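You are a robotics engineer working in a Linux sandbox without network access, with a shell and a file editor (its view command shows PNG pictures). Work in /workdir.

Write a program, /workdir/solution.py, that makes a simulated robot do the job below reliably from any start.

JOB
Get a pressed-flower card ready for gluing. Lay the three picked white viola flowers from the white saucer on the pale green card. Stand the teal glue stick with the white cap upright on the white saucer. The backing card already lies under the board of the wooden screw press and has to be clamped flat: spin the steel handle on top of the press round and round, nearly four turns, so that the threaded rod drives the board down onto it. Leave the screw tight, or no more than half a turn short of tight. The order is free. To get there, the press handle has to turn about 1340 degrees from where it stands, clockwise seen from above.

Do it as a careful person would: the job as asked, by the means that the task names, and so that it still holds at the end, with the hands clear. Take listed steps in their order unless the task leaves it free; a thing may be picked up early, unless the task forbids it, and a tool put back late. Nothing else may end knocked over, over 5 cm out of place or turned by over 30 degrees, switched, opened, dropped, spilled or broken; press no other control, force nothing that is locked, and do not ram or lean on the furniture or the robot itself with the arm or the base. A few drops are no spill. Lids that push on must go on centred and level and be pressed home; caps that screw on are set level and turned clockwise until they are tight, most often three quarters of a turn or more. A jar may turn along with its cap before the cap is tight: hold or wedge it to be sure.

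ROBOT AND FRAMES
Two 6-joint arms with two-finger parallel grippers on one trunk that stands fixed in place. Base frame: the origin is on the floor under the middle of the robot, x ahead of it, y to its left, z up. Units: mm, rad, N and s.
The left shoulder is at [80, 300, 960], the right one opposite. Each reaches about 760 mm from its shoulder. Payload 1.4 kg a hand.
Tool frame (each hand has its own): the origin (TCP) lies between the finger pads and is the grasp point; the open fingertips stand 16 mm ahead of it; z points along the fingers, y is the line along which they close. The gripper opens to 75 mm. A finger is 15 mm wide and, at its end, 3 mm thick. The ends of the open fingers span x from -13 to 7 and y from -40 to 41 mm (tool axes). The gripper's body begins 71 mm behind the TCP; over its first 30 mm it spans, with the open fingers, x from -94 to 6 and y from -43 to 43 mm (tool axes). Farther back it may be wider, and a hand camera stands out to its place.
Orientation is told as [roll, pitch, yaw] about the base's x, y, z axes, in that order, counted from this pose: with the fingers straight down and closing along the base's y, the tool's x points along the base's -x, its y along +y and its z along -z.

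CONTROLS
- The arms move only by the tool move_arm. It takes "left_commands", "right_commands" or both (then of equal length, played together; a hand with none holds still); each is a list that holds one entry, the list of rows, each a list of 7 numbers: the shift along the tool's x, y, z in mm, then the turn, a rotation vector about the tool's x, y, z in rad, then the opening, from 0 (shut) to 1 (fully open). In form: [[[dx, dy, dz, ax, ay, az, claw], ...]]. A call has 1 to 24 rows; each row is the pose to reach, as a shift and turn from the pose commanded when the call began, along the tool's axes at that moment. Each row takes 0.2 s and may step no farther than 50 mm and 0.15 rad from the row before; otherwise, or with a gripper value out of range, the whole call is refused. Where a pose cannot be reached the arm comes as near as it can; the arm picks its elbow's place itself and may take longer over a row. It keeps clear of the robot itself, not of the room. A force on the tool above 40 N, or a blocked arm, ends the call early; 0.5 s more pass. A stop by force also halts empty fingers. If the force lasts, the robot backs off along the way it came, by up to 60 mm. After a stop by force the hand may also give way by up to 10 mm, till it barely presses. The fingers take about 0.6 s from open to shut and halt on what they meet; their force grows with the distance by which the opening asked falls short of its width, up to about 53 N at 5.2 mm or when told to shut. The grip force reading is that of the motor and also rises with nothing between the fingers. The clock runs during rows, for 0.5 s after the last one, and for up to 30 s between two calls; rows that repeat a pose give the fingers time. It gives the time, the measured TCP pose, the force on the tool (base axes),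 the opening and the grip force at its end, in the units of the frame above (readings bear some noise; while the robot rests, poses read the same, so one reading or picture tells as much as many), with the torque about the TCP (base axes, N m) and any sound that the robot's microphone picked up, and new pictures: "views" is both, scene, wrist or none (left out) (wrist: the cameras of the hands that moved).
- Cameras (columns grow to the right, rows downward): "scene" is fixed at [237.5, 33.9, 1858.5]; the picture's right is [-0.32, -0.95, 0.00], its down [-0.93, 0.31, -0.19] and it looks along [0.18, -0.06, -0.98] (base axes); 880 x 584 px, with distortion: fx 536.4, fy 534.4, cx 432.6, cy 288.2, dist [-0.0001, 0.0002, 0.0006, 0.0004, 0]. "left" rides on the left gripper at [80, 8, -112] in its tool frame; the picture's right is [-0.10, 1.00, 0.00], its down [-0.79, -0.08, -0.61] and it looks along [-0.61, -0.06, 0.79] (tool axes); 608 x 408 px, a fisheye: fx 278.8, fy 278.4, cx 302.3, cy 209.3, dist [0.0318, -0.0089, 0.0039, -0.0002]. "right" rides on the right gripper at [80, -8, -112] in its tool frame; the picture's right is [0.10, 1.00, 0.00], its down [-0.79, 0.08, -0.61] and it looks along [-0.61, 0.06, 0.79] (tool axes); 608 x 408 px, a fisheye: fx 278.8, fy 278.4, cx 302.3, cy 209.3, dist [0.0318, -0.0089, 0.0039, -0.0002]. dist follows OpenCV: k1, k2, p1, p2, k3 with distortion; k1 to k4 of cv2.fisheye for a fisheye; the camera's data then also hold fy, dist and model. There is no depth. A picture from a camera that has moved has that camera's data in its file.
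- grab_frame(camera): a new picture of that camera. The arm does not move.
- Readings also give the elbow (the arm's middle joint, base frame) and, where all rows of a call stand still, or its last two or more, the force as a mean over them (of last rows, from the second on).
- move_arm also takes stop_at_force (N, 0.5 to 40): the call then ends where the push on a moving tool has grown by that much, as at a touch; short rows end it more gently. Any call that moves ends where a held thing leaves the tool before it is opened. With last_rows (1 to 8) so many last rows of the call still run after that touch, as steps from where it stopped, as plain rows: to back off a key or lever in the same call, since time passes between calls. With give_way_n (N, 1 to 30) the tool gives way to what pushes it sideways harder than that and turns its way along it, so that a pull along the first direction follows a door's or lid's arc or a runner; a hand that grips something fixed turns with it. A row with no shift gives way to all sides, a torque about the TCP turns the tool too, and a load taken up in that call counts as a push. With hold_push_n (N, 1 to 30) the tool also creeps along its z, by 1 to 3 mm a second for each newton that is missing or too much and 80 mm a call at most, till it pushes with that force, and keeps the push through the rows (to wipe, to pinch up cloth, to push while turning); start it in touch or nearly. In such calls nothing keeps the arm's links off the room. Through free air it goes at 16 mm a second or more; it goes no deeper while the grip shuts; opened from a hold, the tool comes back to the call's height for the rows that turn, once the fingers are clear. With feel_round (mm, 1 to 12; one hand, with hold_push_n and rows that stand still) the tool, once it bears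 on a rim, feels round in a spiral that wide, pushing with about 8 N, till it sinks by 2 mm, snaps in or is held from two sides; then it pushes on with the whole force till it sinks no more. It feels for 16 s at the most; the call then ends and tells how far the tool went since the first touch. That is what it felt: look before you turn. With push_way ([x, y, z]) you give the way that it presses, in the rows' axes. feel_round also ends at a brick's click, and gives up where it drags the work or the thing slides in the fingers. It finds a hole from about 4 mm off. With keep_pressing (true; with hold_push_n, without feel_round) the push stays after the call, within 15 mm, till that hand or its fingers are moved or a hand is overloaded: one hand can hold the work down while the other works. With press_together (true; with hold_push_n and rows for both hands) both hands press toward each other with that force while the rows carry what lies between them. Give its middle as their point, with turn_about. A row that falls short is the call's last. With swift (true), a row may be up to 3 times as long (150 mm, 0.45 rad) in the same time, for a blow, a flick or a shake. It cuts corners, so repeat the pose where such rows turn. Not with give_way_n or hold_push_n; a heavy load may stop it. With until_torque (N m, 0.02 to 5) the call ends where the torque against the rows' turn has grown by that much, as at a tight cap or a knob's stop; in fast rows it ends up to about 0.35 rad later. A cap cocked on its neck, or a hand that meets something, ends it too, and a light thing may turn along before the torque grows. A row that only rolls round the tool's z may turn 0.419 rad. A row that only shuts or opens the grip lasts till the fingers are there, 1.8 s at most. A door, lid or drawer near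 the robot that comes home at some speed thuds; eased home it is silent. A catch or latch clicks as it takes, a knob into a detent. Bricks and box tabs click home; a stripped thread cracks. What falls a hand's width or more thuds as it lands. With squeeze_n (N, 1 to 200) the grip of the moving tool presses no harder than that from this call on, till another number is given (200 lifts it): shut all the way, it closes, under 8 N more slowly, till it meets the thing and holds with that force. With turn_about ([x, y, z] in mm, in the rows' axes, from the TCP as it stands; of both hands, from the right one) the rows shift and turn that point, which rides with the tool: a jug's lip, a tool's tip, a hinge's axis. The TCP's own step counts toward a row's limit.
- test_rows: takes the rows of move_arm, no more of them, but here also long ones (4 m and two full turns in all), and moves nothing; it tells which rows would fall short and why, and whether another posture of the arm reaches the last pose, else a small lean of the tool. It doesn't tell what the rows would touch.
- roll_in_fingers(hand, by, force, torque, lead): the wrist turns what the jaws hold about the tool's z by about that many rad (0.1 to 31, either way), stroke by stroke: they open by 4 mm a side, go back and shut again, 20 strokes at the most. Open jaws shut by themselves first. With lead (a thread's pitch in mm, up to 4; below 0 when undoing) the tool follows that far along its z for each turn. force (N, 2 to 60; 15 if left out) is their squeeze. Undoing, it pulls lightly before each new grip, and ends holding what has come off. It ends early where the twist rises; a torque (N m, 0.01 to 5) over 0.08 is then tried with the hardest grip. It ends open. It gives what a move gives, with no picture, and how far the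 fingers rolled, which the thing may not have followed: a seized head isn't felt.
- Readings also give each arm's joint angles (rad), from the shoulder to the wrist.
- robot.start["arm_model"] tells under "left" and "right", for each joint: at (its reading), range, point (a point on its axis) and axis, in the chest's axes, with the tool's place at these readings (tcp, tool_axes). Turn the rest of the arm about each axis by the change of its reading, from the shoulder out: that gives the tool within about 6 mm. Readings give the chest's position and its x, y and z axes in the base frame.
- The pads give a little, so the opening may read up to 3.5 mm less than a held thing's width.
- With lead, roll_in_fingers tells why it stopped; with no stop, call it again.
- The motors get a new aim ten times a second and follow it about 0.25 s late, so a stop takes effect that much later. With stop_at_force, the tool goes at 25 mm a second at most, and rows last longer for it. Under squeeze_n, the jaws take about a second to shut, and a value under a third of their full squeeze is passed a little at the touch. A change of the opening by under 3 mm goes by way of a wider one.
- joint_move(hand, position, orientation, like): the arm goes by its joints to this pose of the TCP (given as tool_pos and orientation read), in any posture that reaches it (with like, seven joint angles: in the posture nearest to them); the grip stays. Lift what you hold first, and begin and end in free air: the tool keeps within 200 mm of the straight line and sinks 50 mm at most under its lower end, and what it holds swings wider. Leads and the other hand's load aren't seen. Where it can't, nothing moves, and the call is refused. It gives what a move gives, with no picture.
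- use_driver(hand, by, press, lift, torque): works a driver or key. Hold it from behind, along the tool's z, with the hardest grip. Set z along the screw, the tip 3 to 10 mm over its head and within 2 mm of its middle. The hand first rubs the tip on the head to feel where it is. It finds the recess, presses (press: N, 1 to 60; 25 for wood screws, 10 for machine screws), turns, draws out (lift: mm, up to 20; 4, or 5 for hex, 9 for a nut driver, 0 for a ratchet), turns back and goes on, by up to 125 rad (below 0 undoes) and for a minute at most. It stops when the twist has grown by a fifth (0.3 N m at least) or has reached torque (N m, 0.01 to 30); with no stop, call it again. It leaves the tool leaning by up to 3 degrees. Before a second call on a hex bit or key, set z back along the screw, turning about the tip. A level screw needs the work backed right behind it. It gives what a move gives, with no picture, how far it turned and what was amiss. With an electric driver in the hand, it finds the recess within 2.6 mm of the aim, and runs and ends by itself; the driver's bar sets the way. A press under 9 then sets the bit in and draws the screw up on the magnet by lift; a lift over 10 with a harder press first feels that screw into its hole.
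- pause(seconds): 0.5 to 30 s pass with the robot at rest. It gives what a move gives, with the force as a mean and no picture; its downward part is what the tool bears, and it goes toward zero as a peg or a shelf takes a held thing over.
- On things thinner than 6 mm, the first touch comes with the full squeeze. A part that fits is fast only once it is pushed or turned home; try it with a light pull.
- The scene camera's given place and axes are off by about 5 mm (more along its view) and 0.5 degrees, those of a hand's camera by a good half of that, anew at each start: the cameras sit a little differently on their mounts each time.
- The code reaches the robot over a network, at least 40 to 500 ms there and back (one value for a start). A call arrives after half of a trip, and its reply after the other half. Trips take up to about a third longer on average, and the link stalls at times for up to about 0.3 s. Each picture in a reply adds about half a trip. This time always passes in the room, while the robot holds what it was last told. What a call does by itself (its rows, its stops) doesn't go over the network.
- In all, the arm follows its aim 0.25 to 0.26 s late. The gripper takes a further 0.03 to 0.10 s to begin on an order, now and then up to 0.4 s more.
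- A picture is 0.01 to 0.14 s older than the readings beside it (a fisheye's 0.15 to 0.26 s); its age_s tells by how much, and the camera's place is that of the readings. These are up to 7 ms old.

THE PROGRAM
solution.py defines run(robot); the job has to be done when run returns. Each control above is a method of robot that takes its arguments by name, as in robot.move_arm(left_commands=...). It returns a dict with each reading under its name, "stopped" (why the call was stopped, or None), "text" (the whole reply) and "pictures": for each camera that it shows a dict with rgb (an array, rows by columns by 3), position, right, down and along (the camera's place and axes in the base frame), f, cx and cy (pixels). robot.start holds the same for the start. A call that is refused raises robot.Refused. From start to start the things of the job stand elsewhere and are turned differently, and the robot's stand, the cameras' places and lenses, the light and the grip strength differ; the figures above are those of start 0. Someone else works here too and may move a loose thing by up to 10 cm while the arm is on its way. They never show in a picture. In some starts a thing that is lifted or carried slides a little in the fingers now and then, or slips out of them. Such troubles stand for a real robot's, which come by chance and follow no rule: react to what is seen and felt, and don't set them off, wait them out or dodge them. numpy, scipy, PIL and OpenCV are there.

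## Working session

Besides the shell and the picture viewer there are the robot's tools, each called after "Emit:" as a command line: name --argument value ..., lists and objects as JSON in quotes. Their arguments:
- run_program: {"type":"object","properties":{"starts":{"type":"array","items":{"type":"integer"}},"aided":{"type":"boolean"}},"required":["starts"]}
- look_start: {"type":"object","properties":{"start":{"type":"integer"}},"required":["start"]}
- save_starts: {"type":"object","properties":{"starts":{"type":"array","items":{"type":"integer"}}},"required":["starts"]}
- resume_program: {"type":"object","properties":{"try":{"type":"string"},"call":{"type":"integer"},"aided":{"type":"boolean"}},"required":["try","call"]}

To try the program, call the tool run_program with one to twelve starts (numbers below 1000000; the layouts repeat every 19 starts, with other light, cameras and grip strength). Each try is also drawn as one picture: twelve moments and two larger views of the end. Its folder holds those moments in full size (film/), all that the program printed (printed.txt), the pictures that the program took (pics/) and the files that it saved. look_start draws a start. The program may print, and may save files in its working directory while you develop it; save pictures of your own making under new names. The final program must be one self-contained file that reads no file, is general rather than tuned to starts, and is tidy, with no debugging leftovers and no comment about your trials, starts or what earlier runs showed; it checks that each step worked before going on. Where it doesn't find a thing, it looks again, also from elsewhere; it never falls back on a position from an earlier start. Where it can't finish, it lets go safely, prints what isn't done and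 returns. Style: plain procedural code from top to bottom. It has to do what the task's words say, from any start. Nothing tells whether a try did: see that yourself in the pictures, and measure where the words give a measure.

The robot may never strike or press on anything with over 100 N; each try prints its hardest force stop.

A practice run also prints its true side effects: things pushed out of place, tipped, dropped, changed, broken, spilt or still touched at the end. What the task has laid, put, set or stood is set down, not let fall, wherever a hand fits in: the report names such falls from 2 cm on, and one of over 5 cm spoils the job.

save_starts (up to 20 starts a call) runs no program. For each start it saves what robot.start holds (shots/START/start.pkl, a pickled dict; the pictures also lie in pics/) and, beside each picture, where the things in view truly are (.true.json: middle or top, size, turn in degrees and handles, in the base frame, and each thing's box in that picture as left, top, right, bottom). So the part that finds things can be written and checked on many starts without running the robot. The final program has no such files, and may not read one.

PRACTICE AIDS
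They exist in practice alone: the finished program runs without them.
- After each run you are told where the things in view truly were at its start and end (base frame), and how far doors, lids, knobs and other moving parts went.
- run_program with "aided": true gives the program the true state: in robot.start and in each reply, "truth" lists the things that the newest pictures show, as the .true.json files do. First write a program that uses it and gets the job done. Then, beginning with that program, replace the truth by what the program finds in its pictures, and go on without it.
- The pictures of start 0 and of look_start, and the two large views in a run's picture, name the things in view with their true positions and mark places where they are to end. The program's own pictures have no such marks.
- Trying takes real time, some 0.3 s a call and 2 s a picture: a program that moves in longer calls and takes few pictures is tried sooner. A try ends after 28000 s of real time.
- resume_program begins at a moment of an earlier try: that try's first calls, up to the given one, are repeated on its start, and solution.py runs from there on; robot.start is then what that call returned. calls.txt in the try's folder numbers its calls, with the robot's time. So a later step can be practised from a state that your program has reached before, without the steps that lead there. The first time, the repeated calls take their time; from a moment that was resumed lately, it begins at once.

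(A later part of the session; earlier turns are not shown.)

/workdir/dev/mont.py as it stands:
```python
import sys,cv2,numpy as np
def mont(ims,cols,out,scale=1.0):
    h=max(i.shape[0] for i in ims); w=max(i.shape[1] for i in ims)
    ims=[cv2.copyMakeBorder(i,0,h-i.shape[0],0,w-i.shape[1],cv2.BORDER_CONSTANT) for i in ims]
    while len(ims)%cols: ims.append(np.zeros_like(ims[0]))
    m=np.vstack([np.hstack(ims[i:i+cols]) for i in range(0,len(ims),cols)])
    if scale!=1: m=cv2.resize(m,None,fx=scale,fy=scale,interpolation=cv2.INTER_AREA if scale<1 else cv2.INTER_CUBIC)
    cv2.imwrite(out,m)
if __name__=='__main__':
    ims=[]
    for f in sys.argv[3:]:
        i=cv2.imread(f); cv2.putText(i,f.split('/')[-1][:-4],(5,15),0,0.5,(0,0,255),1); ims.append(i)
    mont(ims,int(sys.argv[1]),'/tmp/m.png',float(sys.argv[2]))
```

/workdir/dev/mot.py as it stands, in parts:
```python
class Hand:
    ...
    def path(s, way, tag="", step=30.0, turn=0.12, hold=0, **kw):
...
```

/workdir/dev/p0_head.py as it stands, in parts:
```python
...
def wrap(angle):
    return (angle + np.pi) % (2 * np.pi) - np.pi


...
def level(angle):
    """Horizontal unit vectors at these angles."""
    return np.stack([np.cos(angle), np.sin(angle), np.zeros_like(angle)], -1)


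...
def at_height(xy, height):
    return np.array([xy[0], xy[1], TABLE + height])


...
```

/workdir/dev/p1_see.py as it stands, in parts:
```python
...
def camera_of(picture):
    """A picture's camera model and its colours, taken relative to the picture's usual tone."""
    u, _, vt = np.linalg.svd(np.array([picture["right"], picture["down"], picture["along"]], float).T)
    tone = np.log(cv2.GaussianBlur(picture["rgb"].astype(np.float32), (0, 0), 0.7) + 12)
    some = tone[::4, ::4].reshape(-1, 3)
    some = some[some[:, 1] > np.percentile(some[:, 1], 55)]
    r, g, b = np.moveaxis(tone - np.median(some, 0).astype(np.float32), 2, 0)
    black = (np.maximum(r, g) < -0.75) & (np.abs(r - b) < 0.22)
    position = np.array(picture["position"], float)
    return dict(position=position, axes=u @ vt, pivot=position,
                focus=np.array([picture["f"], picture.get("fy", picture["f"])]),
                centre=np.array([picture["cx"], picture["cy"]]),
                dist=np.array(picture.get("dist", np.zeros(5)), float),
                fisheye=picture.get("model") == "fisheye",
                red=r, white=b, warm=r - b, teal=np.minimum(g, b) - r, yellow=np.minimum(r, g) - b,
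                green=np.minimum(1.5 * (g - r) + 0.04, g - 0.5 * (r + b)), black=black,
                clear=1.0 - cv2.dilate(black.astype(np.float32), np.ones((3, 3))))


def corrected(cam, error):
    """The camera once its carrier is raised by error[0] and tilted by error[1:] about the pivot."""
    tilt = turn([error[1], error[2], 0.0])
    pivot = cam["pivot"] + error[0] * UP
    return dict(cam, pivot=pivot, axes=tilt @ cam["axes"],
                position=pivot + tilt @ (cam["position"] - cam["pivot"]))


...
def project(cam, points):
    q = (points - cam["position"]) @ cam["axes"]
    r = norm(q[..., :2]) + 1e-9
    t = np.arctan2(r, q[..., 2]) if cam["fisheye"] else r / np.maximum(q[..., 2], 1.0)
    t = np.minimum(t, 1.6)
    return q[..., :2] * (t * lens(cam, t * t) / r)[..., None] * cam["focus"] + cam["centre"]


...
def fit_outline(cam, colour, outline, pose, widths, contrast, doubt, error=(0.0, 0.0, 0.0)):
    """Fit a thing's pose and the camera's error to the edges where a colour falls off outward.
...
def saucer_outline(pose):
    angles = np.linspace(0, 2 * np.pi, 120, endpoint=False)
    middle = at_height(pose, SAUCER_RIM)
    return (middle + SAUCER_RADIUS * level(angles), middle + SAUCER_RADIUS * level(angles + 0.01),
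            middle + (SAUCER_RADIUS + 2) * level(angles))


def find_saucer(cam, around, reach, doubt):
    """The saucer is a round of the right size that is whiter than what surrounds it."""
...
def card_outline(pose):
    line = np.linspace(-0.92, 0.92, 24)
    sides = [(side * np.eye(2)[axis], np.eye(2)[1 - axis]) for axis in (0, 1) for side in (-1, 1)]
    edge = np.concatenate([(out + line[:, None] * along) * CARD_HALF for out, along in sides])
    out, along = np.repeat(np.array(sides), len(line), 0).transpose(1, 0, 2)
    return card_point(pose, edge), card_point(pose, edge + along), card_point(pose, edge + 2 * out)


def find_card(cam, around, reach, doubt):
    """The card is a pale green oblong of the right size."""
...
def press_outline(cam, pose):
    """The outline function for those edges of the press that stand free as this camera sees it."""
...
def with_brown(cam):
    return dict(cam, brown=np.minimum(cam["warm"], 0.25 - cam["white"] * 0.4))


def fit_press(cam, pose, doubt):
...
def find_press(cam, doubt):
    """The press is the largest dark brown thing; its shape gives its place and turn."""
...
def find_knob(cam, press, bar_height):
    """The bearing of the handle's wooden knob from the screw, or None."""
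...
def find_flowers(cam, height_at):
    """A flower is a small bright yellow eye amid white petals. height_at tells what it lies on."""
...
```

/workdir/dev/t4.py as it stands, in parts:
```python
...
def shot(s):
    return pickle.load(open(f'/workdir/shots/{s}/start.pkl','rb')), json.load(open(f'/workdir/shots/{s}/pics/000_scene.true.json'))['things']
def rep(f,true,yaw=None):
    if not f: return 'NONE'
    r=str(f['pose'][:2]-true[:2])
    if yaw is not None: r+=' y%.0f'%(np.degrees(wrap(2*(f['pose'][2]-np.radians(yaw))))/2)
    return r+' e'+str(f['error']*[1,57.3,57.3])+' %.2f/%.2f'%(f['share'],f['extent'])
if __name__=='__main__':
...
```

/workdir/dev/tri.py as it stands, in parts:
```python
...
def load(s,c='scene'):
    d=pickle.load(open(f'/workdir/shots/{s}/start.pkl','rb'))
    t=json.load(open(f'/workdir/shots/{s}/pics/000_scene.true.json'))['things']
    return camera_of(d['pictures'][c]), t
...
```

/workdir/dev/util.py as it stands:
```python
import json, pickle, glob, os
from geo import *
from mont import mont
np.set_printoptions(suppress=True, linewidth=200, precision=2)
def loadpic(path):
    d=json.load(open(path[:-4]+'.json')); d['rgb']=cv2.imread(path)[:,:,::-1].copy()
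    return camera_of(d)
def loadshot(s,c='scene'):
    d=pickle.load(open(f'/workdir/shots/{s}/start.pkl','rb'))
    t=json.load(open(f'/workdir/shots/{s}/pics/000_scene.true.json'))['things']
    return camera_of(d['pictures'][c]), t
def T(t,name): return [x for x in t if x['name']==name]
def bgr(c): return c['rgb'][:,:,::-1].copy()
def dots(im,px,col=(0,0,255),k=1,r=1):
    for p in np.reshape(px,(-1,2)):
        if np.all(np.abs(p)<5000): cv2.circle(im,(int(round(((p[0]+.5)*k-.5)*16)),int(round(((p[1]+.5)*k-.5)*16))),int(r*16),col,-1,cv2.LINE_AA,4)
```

```bash
cd /workdir/dev && cat > dbg.py <<'E'
import json,pickle,time,sys,glob
from mont import mont
exec(open('/workdir/dev/p0_head.py').read()+open('/workdir/dev/p1_see.py').read())
np.set_printoptions(suppress=True, linewidth=200, precision=1)
MOUNT={'left':(np.array([80,8,-112.]),np.array([[-0.098,0.995,0],[-0.788,-0.077,-0.611],[-0.608,-0.059,0.792]]).T),'right':(np.array([80,-8,-112.]),np.array([[0.098,0.995,0],[-0.788,0.077,-0.611],[-0.608,0.06,0.792]]).T)}
def T(t,name): return [x for x in t if x['name']==name]
def shot(s):
    return pickle.load(open(f'/workdir/shots/{s}/start.pkl','rb')), json.load(open(f'/workdir/shots/{s}/pics/000_scene.true.json'))['things']
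def pic(path):
    d=json.load(open(path[:-4]+'.json')); d['rgb']=cv2.imread(path)[:,:,::-1].copy()
    c=camera_of(d); c['bgr']=d['rgb'][:,:,::-1].copy()
    for h in MOUNT:
        if path.endswith(h+'.png'):
            c['tool']=c['axes']@MOUNT[h][1].T; c['pivot']=c['position']-c['tool']@MOUNT[h][0]; c['hand']=h
    return c
def dots(im,px,col=(0,0,255),k=1,r=1):
    for p in np.reshape(px,(-1,2)):
        if np.all(np.abs(p)<5000): cv2.circle(im,(int(round(((p[0]+.5)*k-.5)*16)),int(round(((p[1]+.5)*k-.5)*16))),int(r*16),col,-1,cv2.LINE_AA,4)
def rep(f,true=(0,0),yaw=None):
    if not f: return 'NONE'
    r=str(f['pose'][:2]-np.array(true[:2]))
    if yaw is not None: r+=' y%.0f'%(np.degrees(wrap(2*(f['pose'][2]-np.radians(yaw))))/2)
    return r+' e'+str(f['error']*[1,57.3,57.3])+' %.2f/%.2f'%(f['share'],f['extent'])
E
cat > t5.py <<'E'
from dbg import *
S=np.array([354,184,770.]);C=np.array([450,47.]);P=np.array([622,-113,np.radians(135)])
ims=[]
for f in sorted(glob.glob('/workdir/runs/00[23]_start0/pics/0*_left.png')):
    c=pic(f)
    if c['pivot'][2]>950 or '000_' in f: continue
    fs=find_saucer(c,S,100,(5,0.07)); fc=find_card(c,C,100,(5,0.07))
    v=corrected(c,fs['error']) if fs else c
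    fl=find_flowers(v,lambda p:6)
    print(f[-12:],'S',rep(fs,S),'C',rep(fc,C,-44),'F',[x[:2].round(1).tolist() for x in fl])
    im=c['bgr'].copy(); im[c['black']]//=2; im[c['black'],0]+=80
    if fs: dots(im,project(v,saucer_outline(fs['pose'])[0]))
    if fc: dots(im,project(corrected(c,fc['error']),card_outline(fc['pose'])[0]))
    if fl: dots(im,project(v,np.array(fl)))
    ims.append(im)
ims=[ims[0],ims[6],ims[9]]
for f in sorted(glob.glob('/workdir/runs/00[23]_start0/pics/0*_right.png')):
    c=pic(f)
    if '000_' in f: continue
    fp=fit_press(c,P+[8,-8,0],(5,0.07))
    k=find_knob(corrected(c,fp['error']),fp['pose'],250) if fp else None
    print(f[-13:],rep(fp,P,135),k and np.degrees(k))
    im=c['bgr'].copy(); im[c['black']]//=2; im[c['black'],0]+=80
    if fp:
        v=corrected(c,fp['error']); dots(im,project(v,press_outline(v,fp['pose'])(fp['pose'])[0]))
        if k is not None: dots(im,project(v,np.array([at_height(fp['pose'],250+z)+r*level(k) for z,r in ((0,-76),(0,0),(0,76),(5,68),(46,68))])),(0,255,0),r=2)
    if len(ims)<6: ims.append(im)
mont(ims,3,'/tmp/m.png')
E
python3 t5.py
```

```text
003_left.png S [ 1.6 -0.7] e[-3.2 -2.1 -1.5] 1.00/1.00 C [-25.    3.5] y-1 e[10.6  1.3  7.6] 0.97/0.61 F [[340.6, 203.3], [346.1, 160.9], [382.9, 194.8]]
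004_left.png S [1.3 0.6] e[-1.3 -2.2 -1.1] 1.00/0.88 C [-12.2   4.7] y-1 e[-0.4 -0.   3.7] 0.96/0.52 F [[340.2, 204.7], [345.5, 162.4], [382.4, 196.3]]
005_left.png S [1.1 0.7] e[-3.3 -2.3  0.4] 1.00/0.74 C [ -4.1 -12.1] y-1 e[ 8.5 -3.4  7.5] 0.66/0.58 F [[339.9, 204.3], [345.7, 162.0], [382.2, 196.7]]
006_left.png S [3.1 2.2] e[-2.2 -1.9 -0.4] 1.00/0.80 C [ -9.4 -22.8] y1 e[-0.1 -8.2  9.8] 0.83/0.40 F [[342.0, 205.8], [347.6, 163.7], [384.3, 197.9]]
008_left.png S [ 0.5 -0.4] e[-2.9 -3.  -1.7] 1.00/1.00 C [-4.  26.1] y-4 e[ 9.1  8.7 -1.7] 0.76/0.65 F [[345.6, 161.3], [339.3, 203.6], [381.8, 196.0]]
002_left.png S [-0.4  0.6] e[-2.2 -2.7 -0.7] 0.99/0.73 C [-6.9 -0.9] y-1 e[10.8  0.9  4.1] 0.71/0.61 F [[344.2, 162.3], [338.2, 204.5], [380.6, 196.8]]
014_left.png S [-1.1  0.5] e[-2.  -2.7 -0.4] 0.86/0.63 C [-3.  -4.4] y-1 e[10.5  0.6  2.8] 0.65/0.51 F [[343.5, 162.1], [337.5, 204.4], [379.8, 196.6]]
015_left.png S [ 0.1 -2.4] e[-2.1 -2.5 -0.5] 0.88/0.64 C [  8.  -16.2] y-1 e[-1.  -2.2 -0.1] 0.73/0.54 F [[344.2, 159.6], [339.2, 202.2], [379.5, 198.6]]
017_left.png S [ 0.8 -2.4] e[-4.  -2.6 -0.5] 0.96/0.72 C [-5.4 -2.1] y-2 e[-1.5 -2.   0.2] 0.89/0.86 F [[344.7, 159.8], [339.9, 202.3], [396.8, 206.1]]
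018_left.png S [ 4.6 -1.5] e[-0.2 -2.9  0.3] 1.00/0.38 C [-2.  -2.6] y-2 e[-3.  -1.8  0.3] 0.95/0.88 F [[348.3, 161.0], [343.5, 203.4], [487.2, 57.8]]
028_left.png S [6.  0.3] e[-0.4 -3.1 -0.1] 1.00/0.42 C [-2.6  0.2] y-2 e[-5.6 -1.8  0.4] 1.00/0.94 F [[348.8, 162.0], [343.9, 204.5], [454.4, 49.6]]
037_right.png NONE None
038_right.png [4.3 9.8] y2 e[ 1.4  1.9 -2.4] 0.80/0.32 142.0
039_right.png [-8.1 -3.2] y4 e[ 6.9 -0.6 -0.3] 0.85/0.48 123.00000000000001
033_right.png [-7.8 -0.6] y6 e[ 3.   0.4 -1.6] 0.82/0.40 117.0
035_right.png [-32.5 -32.9] y25 e[-17.   -0.5  -8. ] 0.81/0.31 None
036_right.png [-15.7 -44.1] y26 e[-21.4  -2.2  -8.9] 0.70/0.34 None
038_right.png [-1.2 -4.5] y4 e[ 3.2  0.2 -1.2] 0.76/0.30 111.0
039_right.png [ -8.4 -28.4] y18 e[-14.7  -0.8  -7.9] 0.82/0.28 None
040_right.png [ -0.1 -21. ] y13 e[-8.8 -0.3 -6.3] 0.82/0.31 None
041_right.png [-11.3   0.9] y7 e[-1.3  2.8 -5.3] 0.75/0.29 None
043_right.png [  2.6 -37.1] y13 e[-15.6  -6.   -4.4] 0.78/0.28 None
044_right.png [  3.8 -35.5] y10 e[-12.4  -6.9  -1.1] 0.77/0.29 None
045_right.png [-6.5 -2.8] y4 e[ 1.1  0.3 -1.4] 0.82/0.36 66.0
```

View /tmp/m.png

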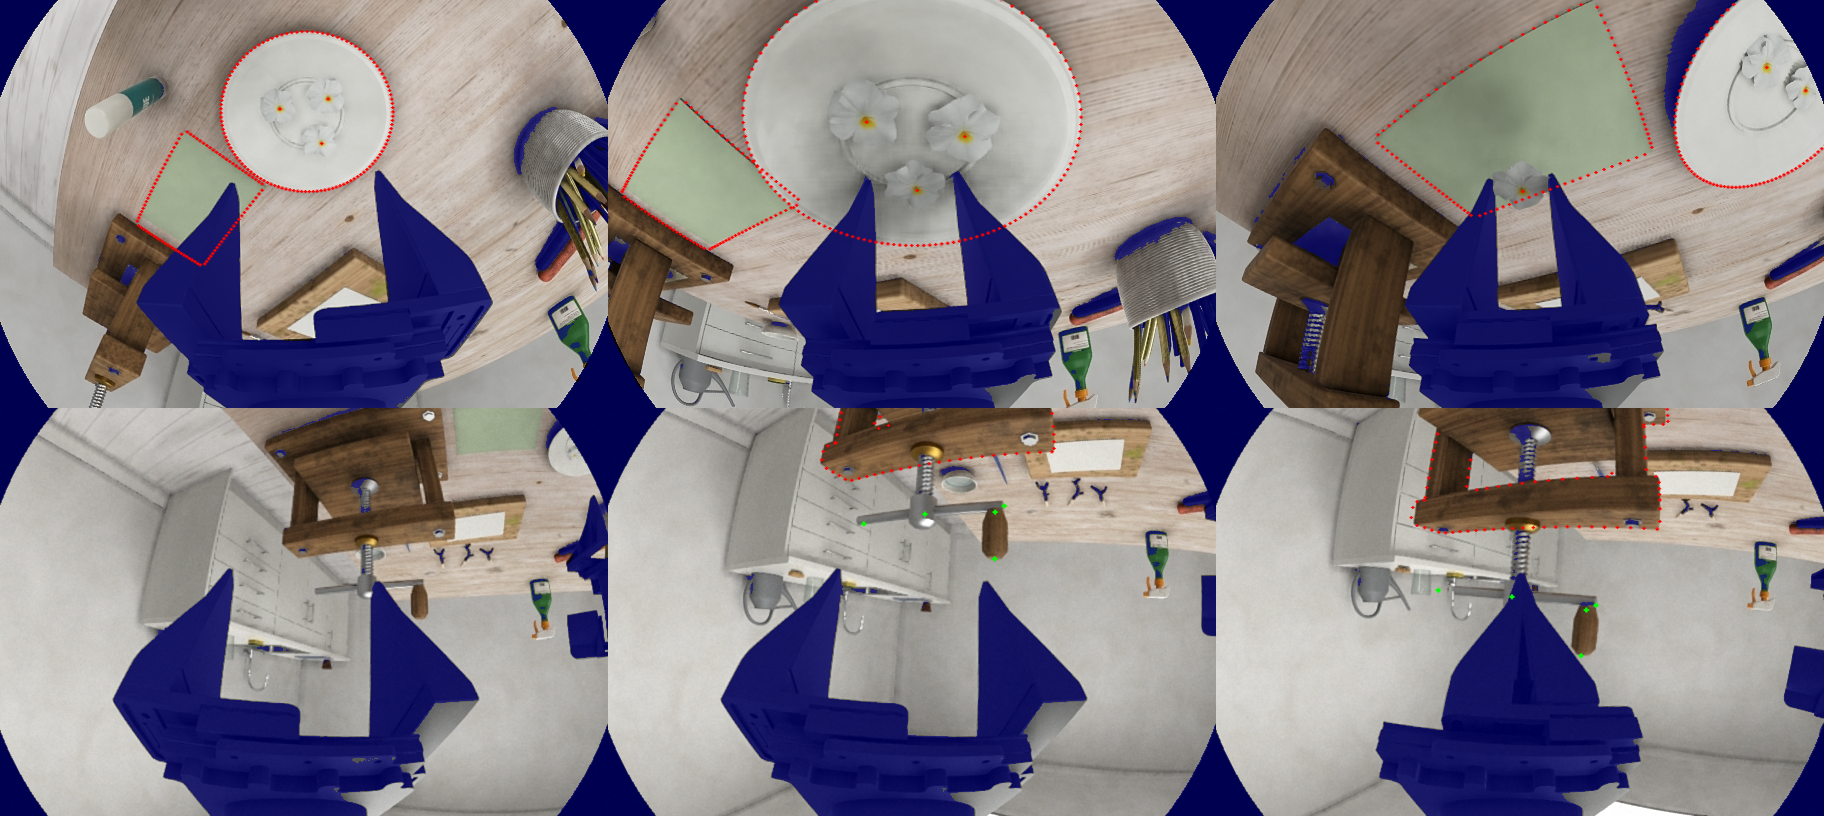

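```bash
cd /workdir/dev && cat > t6.py <<'E'
from dbg import *
import dbg
# per-edge mean residual (mm, outward positive) of the press model over many pictures
cams=[]
for s in range(39):
    c=pic(f'/workdir/shots/{s}/pics/000_scene.png'); f=find_press(c,(1,0.001)); cams.append((c,f))
P=np.array([622,-113,np.radians(135)])
def show(c,f,k=4,half=90):
    v=corrected(c,f['error']); m=project(v,at_height(f['pose'],100)).astype(int)
    im=cv2.resize(c['bgr'],None,fx=k,fy=k,interpolation=cv2.INTER_CUBIC)
    dots(im,project(v,press_outline(v,f['pose'])(f['pose'])[0]),k=k,r=2)
    im=cv2.copyMakeBorder(im,800,800,800,800,cv2.BORDER_CONSTANT)
    return cv2.resize(im[800+(m[1]-half)*k:800+(m[1]+half)*k,800+(m[0]-half)*k:800+(m[0]+half)*k],(600,600))
ims=[show(*cams[i],half=h) for i,h in ((9,125),(0,95),(3,125),(24,125))]
from t1 import moved
for f,e in (('037',None),('039',None)):
    c=pic(f'/workdir/runs/002_start0/pics/{f}_right.png')
    fit=dict(pose=P+[-1,-4,0.04],error=np.array([3,0.005,-0.017]))
    cb=with_brown(c)
    fit=fit_outline(cb,'brown',press_outline(corrected(cb,fit['error']),fit['pose']),fit['pose'],(5,3,2),0.08,(5,0.07),fit['error'])
    print(rep(fit,P,135)); ims.append(show(c,fit,half=130))
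mont(ims,3,'/tmp/m.png')
E
python3 t6.py
```

```text
[40.96 14.  ] y7 e[16.3  -1.42 -3.07] 0.46/0.42
[-7.75 -3.38] y4 e[ 6.91 -0.62 -0.35] 0.85/0.48
```

View /tmp/m.png

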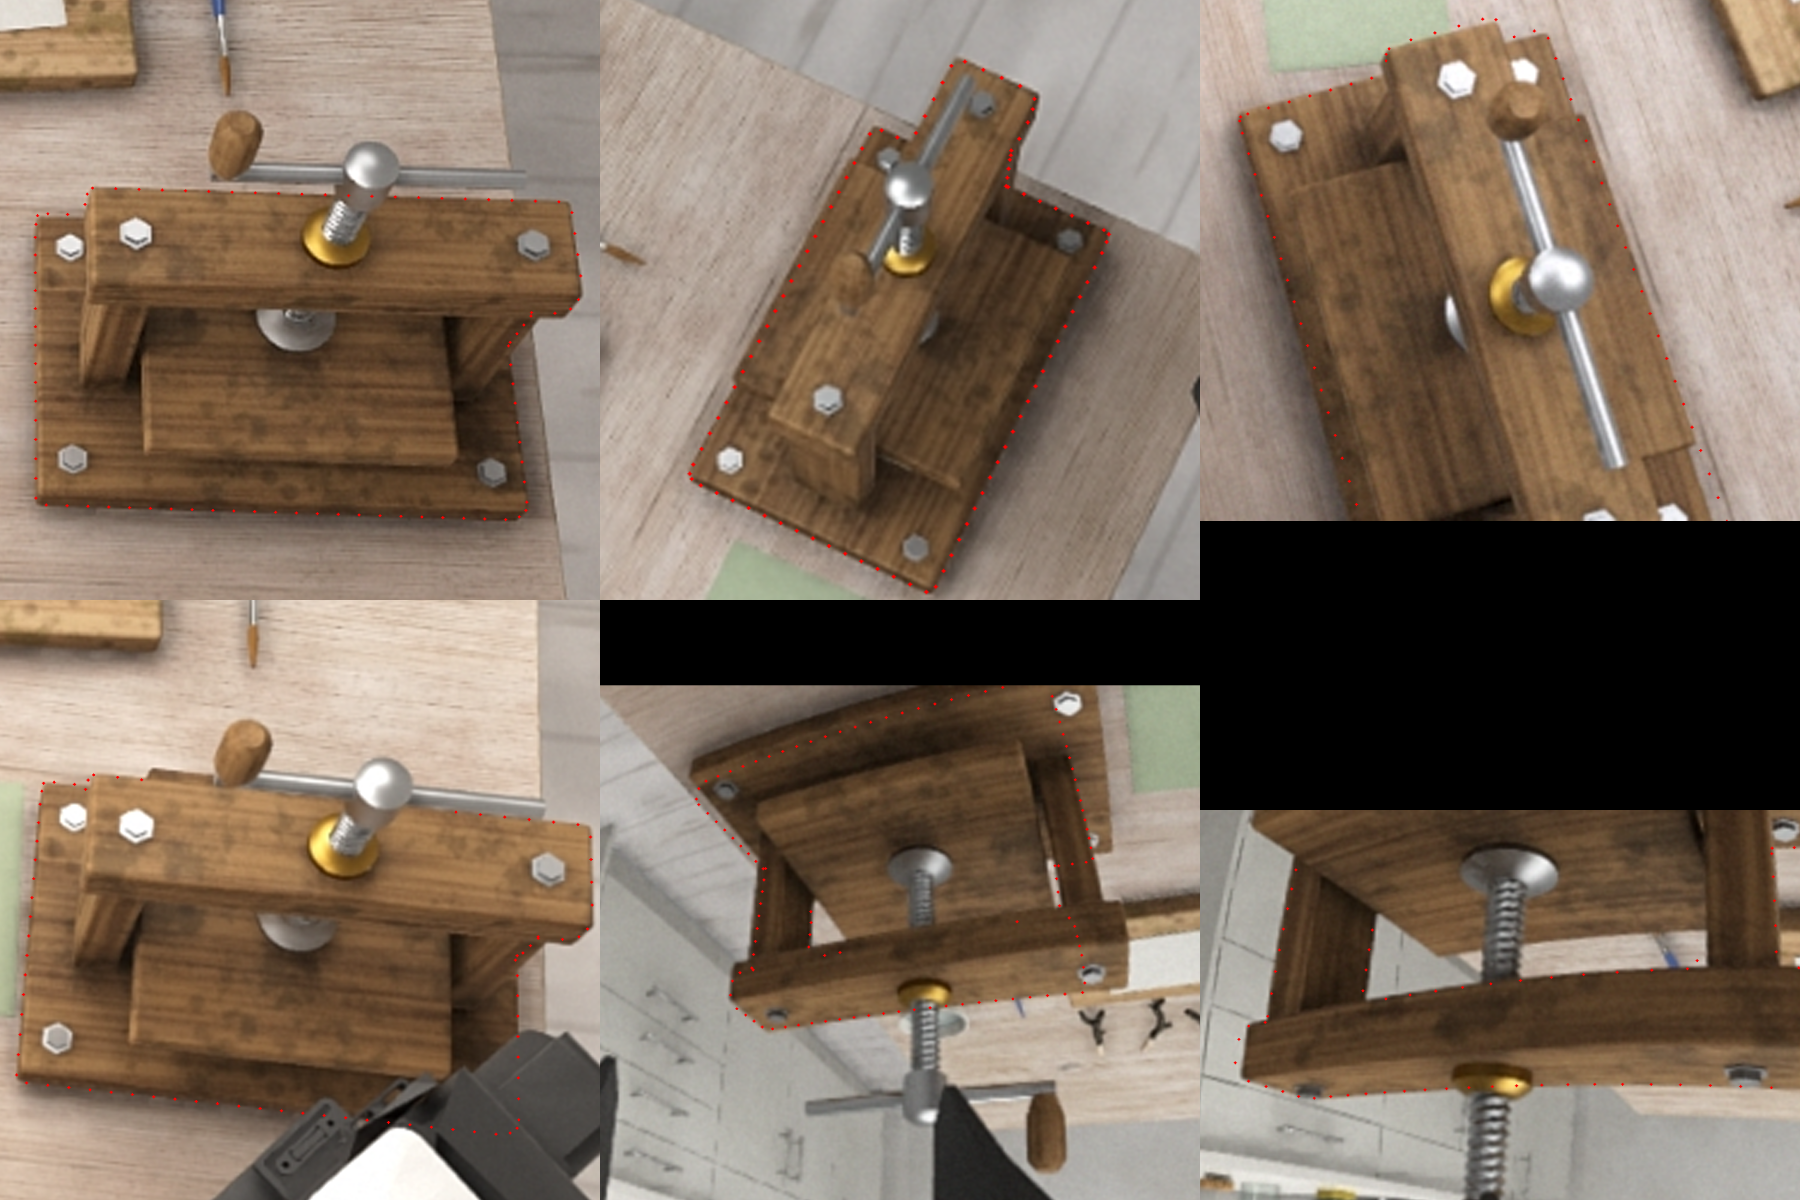

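```bash
cd /workdir; ls; ls dev runs; cat dev/p0_head.py dev/p1_see.py
```

```text
dev
pics
runs
shots
solution.py
start0
dev:
dbg.py
e1.py
e2.py
geo.py
mont.py
mot.py
p0_head.py
p1_see.py
t1.py
t2.py
t3.py
t4.py
t5.py
t6.py
tri.py
util.py

runs:
002_start0
003_start0
"""Get a pressed-flower card ready for gluing.

The left hand lays the three violas on the green card and stands the glue stick on the saucer.
The right hand turns the press handle, half a turn a stroke. Lengths are in mm, angles in rad.
"""
import re

import cv2
import numpy as np
from scipy import ndimage
from scipy.optimize import least_squares
from scipy.spatial.transform import Rotation

# Sizes of the things. Heights count from the table top.
TABLE = 760.0
SAUCER_RADIUS, SAUCER_RIM, SAUCER_FLOOR = 74.5, 19.0, 6.0
CARD_HALF, CARD_TOP = np.array([74.0, 52.5]), 1.0
FLOWER_RADIUS, FLOWER_EYE = 15.5, 4.0
STICK_RADIUS, STICK_LENGTH, STICK_LABEL = 12.0, 97.0, (8.0, 64.0)
PRESS_BOXES = np.array([[[-138, -89, 0], [138, 89, 21]],
                        [[-124, -26, 153], [124, 26, 178]],
                        [[88, -20, 21], [112, 20, 153]],
                        [[-112, -20, 21], [-88, 20, 153]]], float)
BAR_HALF, BAR_LOWEST, KNOB_ARM, KNOB_RADIUS, KNOB_SPAN = 76.0, 210.0, 68.0, 11.0, (5.0, 46.0)
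THREAD_LEAD = 10.0
TURN_ASKED = np.radians(1340)

UP = np.array([0.0, 0.0, 1.0])
FINGERS_DOWN = np.diag([-1.0, 1.0, -1.0])


# ---------------------------------------------------------------- geometry

def norm(v):
    return np.linalg.norm(v, axis=-1)


def unit(v):
    return v / (norm(v)[..., None] + 1e-12)


def wrap(angle):
    return (angle + np.pi) % (2 * np.pi) - np.pi


def turn(vector):
    return Rotation.from_rotvec(vector).as_matrix()


def turn_of(axes):
    return Rotation.from_matrix(axes).as_rotvec()


def level(angle):
    """Horizontal unit vectors at these angles."""
    return np.stack([np.cos(angle), np.sin(angle), np.zeros_like(angle)], -1)


def bearing(v):
    return np.arctan2(v[..., 1], v[..., 0])


def at_height(xy, height):
    return np.array([xy[0], xy[1], TABLE + height])


def aim(heading, lean):
    """Tool axes with the fingers leaning from straight down toward a heading, closing level."""
    return turn(heading * UP) @ turn([0, -lean, 0]) @ FINGERS_DOWN


# ---------------------------------------------------------------- cameras

def camera_of(picture):
    """A picture's camera model and its colours, taken relative to the picture's usual tone."""
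    u, _, vt = np.linalg.svd(np.array([picture["right"], picture["down"], picture["along"]], float).T)
    tone = np.log(cv2.GaussianBlur(picture["rgb"].astype(np.float32), (0, 0), 0.7) + 12)
    some = tone[::4, ::4].reshape(-1, 3)
    some = some[some[:, 1] > np.percentile(some[:, 1], 55)]
    r, g, b = np.moveaxis(tone - np.median(some, 0).astype(np.float32), 2, 0)
    black = (np.maximum(r, g) < -0.75) & (np.abs(r - b) < 0.22)
    position = np.array(picture["position"], float)
    return dict(position=position, axes=u @ vt, pivot=position,
                focus=np.array([picture["f"], picture.get("fy", picture["f"])]),
                centre=np.array([picture["cx"], picture["cy"]]),
                dist=np.array(picture.get("dist", np.zeros(5)), float),
                fisheye=picture.get("model") == "fisheye",
                red=r, white=b, warm=r - b, teal=np.minimum(g, b) - r, yellow=np.minimum(r, g) - b,
                green=np.minimum(1.5 * (g - r) + 0.04, g - 0.5 * (r + b)), black=black,
                clear=1.0 - cv2.dilate(black.astype(np.float32), np.ones((3, 3))))


def corrected(cam, error):
    """The camera once its carrier is raised by error[0] and tilted by error[1:] about the pivot."""
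    tilt = turn([error[1], error[2], 0.0])
    pivot = cam["pivot"] + error[0] * UP
    return dict(cam, pivot=pivot, axes=tilt @ cam["axes"],
                position=pivot + tilt @ (cam["position"] - cam["pivot"]))


def lens(cam, t2):
    k = cam["dist"]
    if cam["fisheye"]:
        return 1 + t2 * (k[0] + t2 * (k[1] + t2 * (k[2] + t2 * k[3])))
    return 1 + t2 * (k[0] + t2 * (k[1] + t2 * k[4]))


def project(cam, points):
    q = (points - cam["position"]) @ cam["axes"]
    r = norm(q[..., :2]) + 1e-9
    t = np.arctan2(r, q[..., 2]) if cam["fisheye"] else r / np.maximum(q[..., 2], 1.0)
    t = np.minimum(t, 1.6)
    return q[..., :2] * (t * lens(cam, t * t) / r)[..., None] * cam["focus"] + cam["centre"]


def rays(cam, pixels):
    q = (pixels - cam["centre"]) / cam["focus"]
    t = d = norm(q)
    for _ in range(6):
        t = d / lens(cam, t * t)
    t = (t if cam["fisheye"] else np.arctan(t))[..., None]
    return np.concatenate([unit(q) * np.sin(t), np.cos(t)], -1) @ cam["axes"].T


def on_level(cam, pixels, height):
    """Where the pixels' rays meet the level at this height over the table."""
    way = rays(cam, pixels)
    return cam["position"] + way * ((TABLE + height - cam["position"][2]) / np.minimum(way[..., 2], -1e-3))[..., None]


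def sample(image, pixels):
    return ndimage.map_coordinates(image, [pixels[..., 1], pixels[..., 0]], order=1, cval=0.0)


def plan_view(cam, colour, around, reach, height, step):
    """A colour map laid out on a level grid: the grid's points, the values and where they are seen."""
    line = np.arange(-reach, reach + step, step)
    grid = at_height(around, height) + np.stack([*np.meshgrid(line, line), np.zeros((len(line),) * 2)], -1)
    pixels = project(cam, grid)
    return grid, sample(cam[colour], pixels).astype(np.float32), sample(cam["clear"], pixels) > 0.9


def silhouette(cam, bodies, shrink=1):
    """A mask of the picture that convex bodies, given by points, cover."""
    mask = np.zeros([n // shrink for n in cam["white"].shape], np.uint8)
    for points in bodies:
        hull = cv2.convexHull((project(cam, points) * 16 / shrink).astype(np.int32))
        cv2.fillConvexPoly(mask, hull, 1, cv2.LINE_8, 4)
    return mask > 0


def fit_outline(cam, colour, outline, pose, widths, contrast, doubt, error=(0.0, 0.0, 0.0)):
    """Fit a thing's pose and the camera's error to the edges where a colour falls off outward.

    outline(pose) gives points on the thing's edges, points a little farther along these edges
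    and points a little outside. doubt is the spread of the camera's error: height and tilt.
    """
    count = len(pose)
    x = np.r_[pose, error]
    prior = np.array([doubt[0], doubt[1], doubt[1]])
    for width in widths:
        view = corrected(cam, x[count:])
        here, ahead, outside = (project(view, p) for p in outline(x[:count]))
        across = unit(ahead - here)[:, ::-1] * [1, -1]
        across *= np.sign(np.sum(across * (outside - here), 1))[:, None]
        steps = np.arange(-width - 1.5, width + 1.51, 0.25)
        probes = here[:, None] + across[:, None] * steps[:, None]
        values, clear = sample(cam[colour], probes), sample(cam["clear"], probes) > 0.9
        fall = (values[:, :-10] - values[:, 10:]) * (clear[:, :-10] & clear[:, 10:])
        steps = steps[5:-5]
        best = np.argmax(fall * (1 - 0.4 * (steps / width) ** 2), 1)
        peak = fall[np.arange(len(best)), best]
        weight = np.clip(fall - 0.6 * peak[:, None], 0, None) * (np.abs(steps - steps[best][:, None]) < 2)
        edge = here + across * (np.sum(weight * steps, 1) / (weight.sum(1) + 1e-9))[:, None]
        seen = clear.all(1) & (norm(outside - here) > 0)
        found = seen & (peak > contrast)
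        if found.sum() < 15:
            return None

        def misfit(y, found=found, edge=edge, across=across):
            model = project(corrected(cam, y[count:]), outline(y[:count])[0])
            return np.r_[np.sum((model - edge) * across, 1)[found], y[count:] / prior]

        result = least_squares(misfit, x, loss="cauchy", f_scale=max(0.5, width / 4), x_scale="jac", max_nfev=15)
        x = result.x
    good = np.sum(np.abs(result.fun[:-3]) < 1.2)
    return dict(pose=x[:count], error=x[count:], share=good / seen.sum(), extent=good / len(seen))


# ---------------------------------------------------------------- finding the things

def saucer_outline(pose):
    angles = np.linspace(0, 2 * np.pi, 120, endpoint=False)
    middle = at_height(pose, SAUCER_RIM)
    return (middle + SAUCER_RADIUS * level(angles), middle + SAUCER_RADIUS * level(angles + 0.01),
            middle + (SAUCER_RADIUS + 2) * level(angles))


def find_saucer(cam, around, reach, doubt):
    """The saucer is a round of the right size that is whiter than what surrounds it."""
    step = 3.0
    grid, white, seen = plan_view(cam, "white", around, reach + 100, SAUCER_RIM, step)
    white = np.where(seen, cv2.GaussianBlur(white, (0, 0), 0.7), np.nan)
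    rim, size = int(100 / step), len(white)

    def shifted(offset):
        column, row = rim + np.round(offset[:2] / step).astype(int)
        return white[row:row + size - 2 * rim, column:column + size - 2 * rim]

    scores = []
    for radius in SAUCER_RADIUS * np.array([0.88, 0.94, 1.0, 1.06, 1.12] if doubt[1] > 0.04 else [1.0]):
        scores.append(sum(np.nan_to_num(np.clip(shifted((radius - 7) * way) - shifted((radius + 6) * way), -0.2, 0.12))
                          for way in level(np.linspace(0, 2 * np.pi, 40, endpoint=False))))
    score = np.max(scores, 0)
    for _ in range(3):
        row, column = np.unravel_index(np.argmax(cv2.GaussianBlur(score, (0, 0), 1)), score.shape)
        fit = fit_outline(cam, "white", saucer_outline, grid[row + rim, column + rim, :2],
                          (14, 7, 3, 2) if cam["fisheye"] else (5, 3, 2), 0.04, doubt)
        if fit and fit["share"] > 0.7 and fit["extent"] > 0.35:
            return fit
        cv2.circle(score, (int(column), int(row)), 10, -9.0, -1)
    return None


def card_point(pose, local):
    return at_height(pose, CARD_TOP) + local[..., :1] * level(pose[2]) + local[..., 1:] * level(pose[2] + np.pi / 2)


def card_outline(pose):
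    line = np.linspace(-0.92, 0.92, 24)
    sides = [(side * np.eye(2)[axis], np.eye(2)[1 - axis]) for axis in (0, 1) for side in (-1, 1)]
    edge = np.concatenate([(out + line[:, None] * along) * CARD_HALF for out, along in sides])
    out, along = np.repeat(np.array(sides), len(line), 0).transpose(1, 0, 2)
    return card_point(pose, edge), card_point(pose, edge + along), card_point(pose, edge + 2 * out)


def find_card(cam, around, reach, doubt):
    """The card is a pale green oblong of the right size."""
    step = 3.0
    grid, green, seen = plan_view(cam, "green", around, reach + 100, CARD_TOP, step)
    pale = sample(cam["white"], project(cam, grid)) > -0.75
    vote = (np.clip((green - 0.055) / 0.03, -0.6, 1) * (seen & pale)).astype(np.float32)
    line = np.arange(-32, 33) * step
    offsets = np.stack([*np.meshgrid(line, line), np.zeros((len(line),) * 2)], -1)
    best = (0.0, None)
    for yaw in np.radians(np.arange(0, 180, 5)):
        excess = np.maximum(np.abs(offsets @ level(yaw)) - CARD_HALF[0],
                            np.abs(offsets @ level(yaw + np.pi / 2)) - CARD_HALF[1])
        score = cv2.filter2D(vote, -1, ((excess < 0) - 1.0 * (np.abs(excess - 6) < 6)).astype(np.float32),
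                             borderType=cv2.BORDER_CONSTANT)
        spot = np.unravel_index(np.argmax(score), score.shape)
        if score[spot] > best[0]:
            best = (score[spot], np.r_[grid[spot][:2], yaw])
    if best[0] * step ** 2 < 1.2 * np.prod(CARD_HALF):
        return None
    fit = fit_outline(cam, "green", card_outline, best[1], (14, 7, 3, 2.5) if cam["fisheye"] else (5, 3, 2.5), 0.03, doubt)
    return fit if fit and fit["share"] > 0.45 and fit["extent"] > 0.3 else None


def press_point(pose, local):
    return at_height(pose, 0.0) + local @ turn(pose[2] * UP).T


def box_edges(box, spacing=12.0):
    """Points along a box's edges, each with the edge's direction and the normals of its two faces."""
    found = []
    for axis in range(3):
        first, second = (axis + 1) % 3, (axis + 2) % 3
        for side1, side2 in ((0, 0), (0, 1), (1, 0), (1, 1)):
            for t in np.arange(box[0, axis] + spacing / 2, box[1, axis], spacing):
                point = np.zeros(3)
                point[[axis, first, second]] = t, box[side1, first], box[side2, second]
                found.append([point, np.eye(3)[axis], (2 * side1 - 1) * np.eye(3)[first], (2 * side2 - 1) * np.eye(3)[second]])
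    return np.array(found)


def press_outline(cam, pose):
    """The outline function for those edges of the press that stand free as this camera sees it."""
    eye = (cam["position"] - at_height(pose, 0.0)) @ turn(pose[2] * UP)
    point, along, face1, face2 = np.concatenate([box_edges(box) for box in PRESS_BOXES]).transpose(1, 0, 2)
    free = np.sum((eye - point) * face1, 1) * np.sum((eye - point) * face2, 1) < 0
    outside = point + 3 * (face1 + face2)
    board_room = np.array([[[-85, -75, 21], [85, 75, 80]]], float)
    for low, high in np.concatenate([PRESS_BOXES, board_room]):
        cuts = np.sort(np.array([low - eye, high - eye])[:, None] / (outside - eye + 1e-9), 0)
        free &= cuts[0].max(1) > cuts[1].min(1)
    return lambda p: [press_point(p, q[free]) for q in (point, point + along, outside)]


def with_brown(cam):
    return dict(cam, brown=np.minimum(cam["warm"], 0.25 - cam["white"] * 0.4))


def fit_press(cam, pose, doubt):
    cam = with_brown(cam)
    fit = dict(pose=pose, error=np.zeros(3))
    for widths in ((16, 10), (6, 3, 2)) if cam["fisheye"] else ((8, 5), (3, 2)):
        outline = press_outline(corrected(cam, fit["error"]), fit["pose"])
        fit = fit_outline(cam, "brown", outline, fit["pose"], widths, 0.08, doubt, fit["error"])
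        if not fit:
            return None
    return fit if fit["share"] > 0.5 else None


def find_press(cam, doubt):
    """The press is the largest dark brown thing; its shape gives its place and turn."""
    brown = cv2.morphologyEx(((cam["warm"] > 0.3) & (cam["white"] < -0.8)).astype(np.uint8), cv2.MORPH_OPEN, np.ones((3, 3)))
    vote = np.where(brown, 1.0, -0.7 * cam["clear"])[::2, ::2]
    count, _, stats, middles = cv2.connectedComponentsWithStats(brown)
    corners = [np.array(np.meshgrid(*box.T)).reshape(3, -1).T for box in PRESS_BOXES]

    def overlap(pose):
        mask = silhouette(cam, [press_point(pose, c) for c in corners], 2)
        return vote[:mask.shape[0], :mask.shape[1]][mask].sum()

    tried = []
    for blob in 1 + np.argsort(-stats[1:count, cv2.CC_STAT_AREA])[:2]:
        spot = on_level(cam, middles[blob], 70.0)
        pose = max((np.r_[spot[:2], yaw] for yaw in np.radians(np.arange(0, 180, 10))), key=overlap)
        pose = climb(overlap, pose, np.array([24.0, 24.0, 0.16]), 4)
        tried.append((overlap(pose), pose))
    return fit_press(cam, max(tried, key=lambda t: t[0])[1], doubt) if tried else None


def climb(score, x, steps, halvings):
    """Pattern search for the highest score."""
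    best = score(x)
    for _ in range(halvings):
        for _ in range(12):
            value, y = max(((score(x + d), x + d) for d in np.r_[np.diag(steps), -np.diag(steps)]), key=lambda t: t[0])
            if value <= best:
                break
            best, x = value, y
        steps = steps / 2
    return x


def find_knob(cam, press, bar_height):
    """The bearing of the handle's wooden knob from the screw, or None."""
    angles = np.radians(np.arange(0, 360, 1.0))
    feet = at_height(press, bar_height) + KNOB_ARM * level(angles)
    side = level(bearing(feet - cam["position"]) + np.pi / 2)
    brown = with_brown(cam)["brown"]

    def tone(spots):
        points = np.array([feet + s * side + z * UP for s, z in spots])
        pixels = project(cam, points)
        clear = sample(cam["clear"], pixels)
        return np.sum(np.clip(sample(brown, pixels), 0, 0.45) * clear, 0) / (clear.sum(0) + 1.0)

    low, high = KNOB_SPAN
    inside = tone([(s, z) for s in np.linspace(-8, 8, 5) for z in np.linspace(low + 6, high - 3, 8)])
    around = tone([(s, z) for s in (-14, 14) for z in np.linspace(low + 4, high, 6)]
                  + [(s, z) for s in (-5, 0, 5) for z in (low - 5, low - 8, high + 6, high + 9)])
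    score = ndimage.gaussian_filter1d(inside - around, 2, mode="wrap")
    return angles[np.argmax(score)] if score.max() > 0.15 else None


def find_flowers(cam, height_at):
    """A flower is a small bright yellow eye amid white petals. height_at tells what it lies on."""
    yellow = cam["yellow"]
    peaks = (yellow == cv2.dilate(yellow, np.ones((7, 7)))) & (yellow > 0.15)
    ring = level(np.linspace(0, 2 * np.pi, 16, endpoint=False))
    found = []
    for row, column in np.argwhere(peaks & (cam["red"] > -0.75)):
        pixel = np.array([column, row], float)
        eye = on_level(cam, pixel, FLOWER_EYE + 3)
        if norm(eye - cam["position"]) > (420 if cam["fisheye"] else 2000):
            continue
        height = height_at(eye) + FLOWER_EYE
        eye = on_level(cam, pixel, height)
        petals = project(cam, eye + np.concatenate([7 * ring, 10 * ring]))
        petals = petals[sample(cam["clear"], petals) > 0.9]
        if len(petals) < 16:
            continue
        tint, red = sample(yellow, petals), np.median(sample(cam["red"], petals))
        rise = yellow[row, column] - np.median(tint)
        if (np.percentile(tint, 70) > 0.05 or np.percentile(sample(cam["warm"], petals), 60) > 0.07 or red < -0.8
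                or rise < (0.35 if cam["fisheye"] else 0.12) or cam["red"][row, column] < red - 0.22):
            continue
        near = project(cam, eye + np.concatenate([r * ring for r in (0.7, 1.5, 2.3, 3.1)]))
        weight = np.clip(sample(yellow, near) - np.median(tint) - 0.4 * rise, 1e-6, None) * np.repeat([1, 2, 3, 4], 16)
        eye = on_level(cam, weight @ near / weight.sum(), height)
        if all(norm(eye - other) > 12 for other in found):
            found.append(eye)
    return found
```

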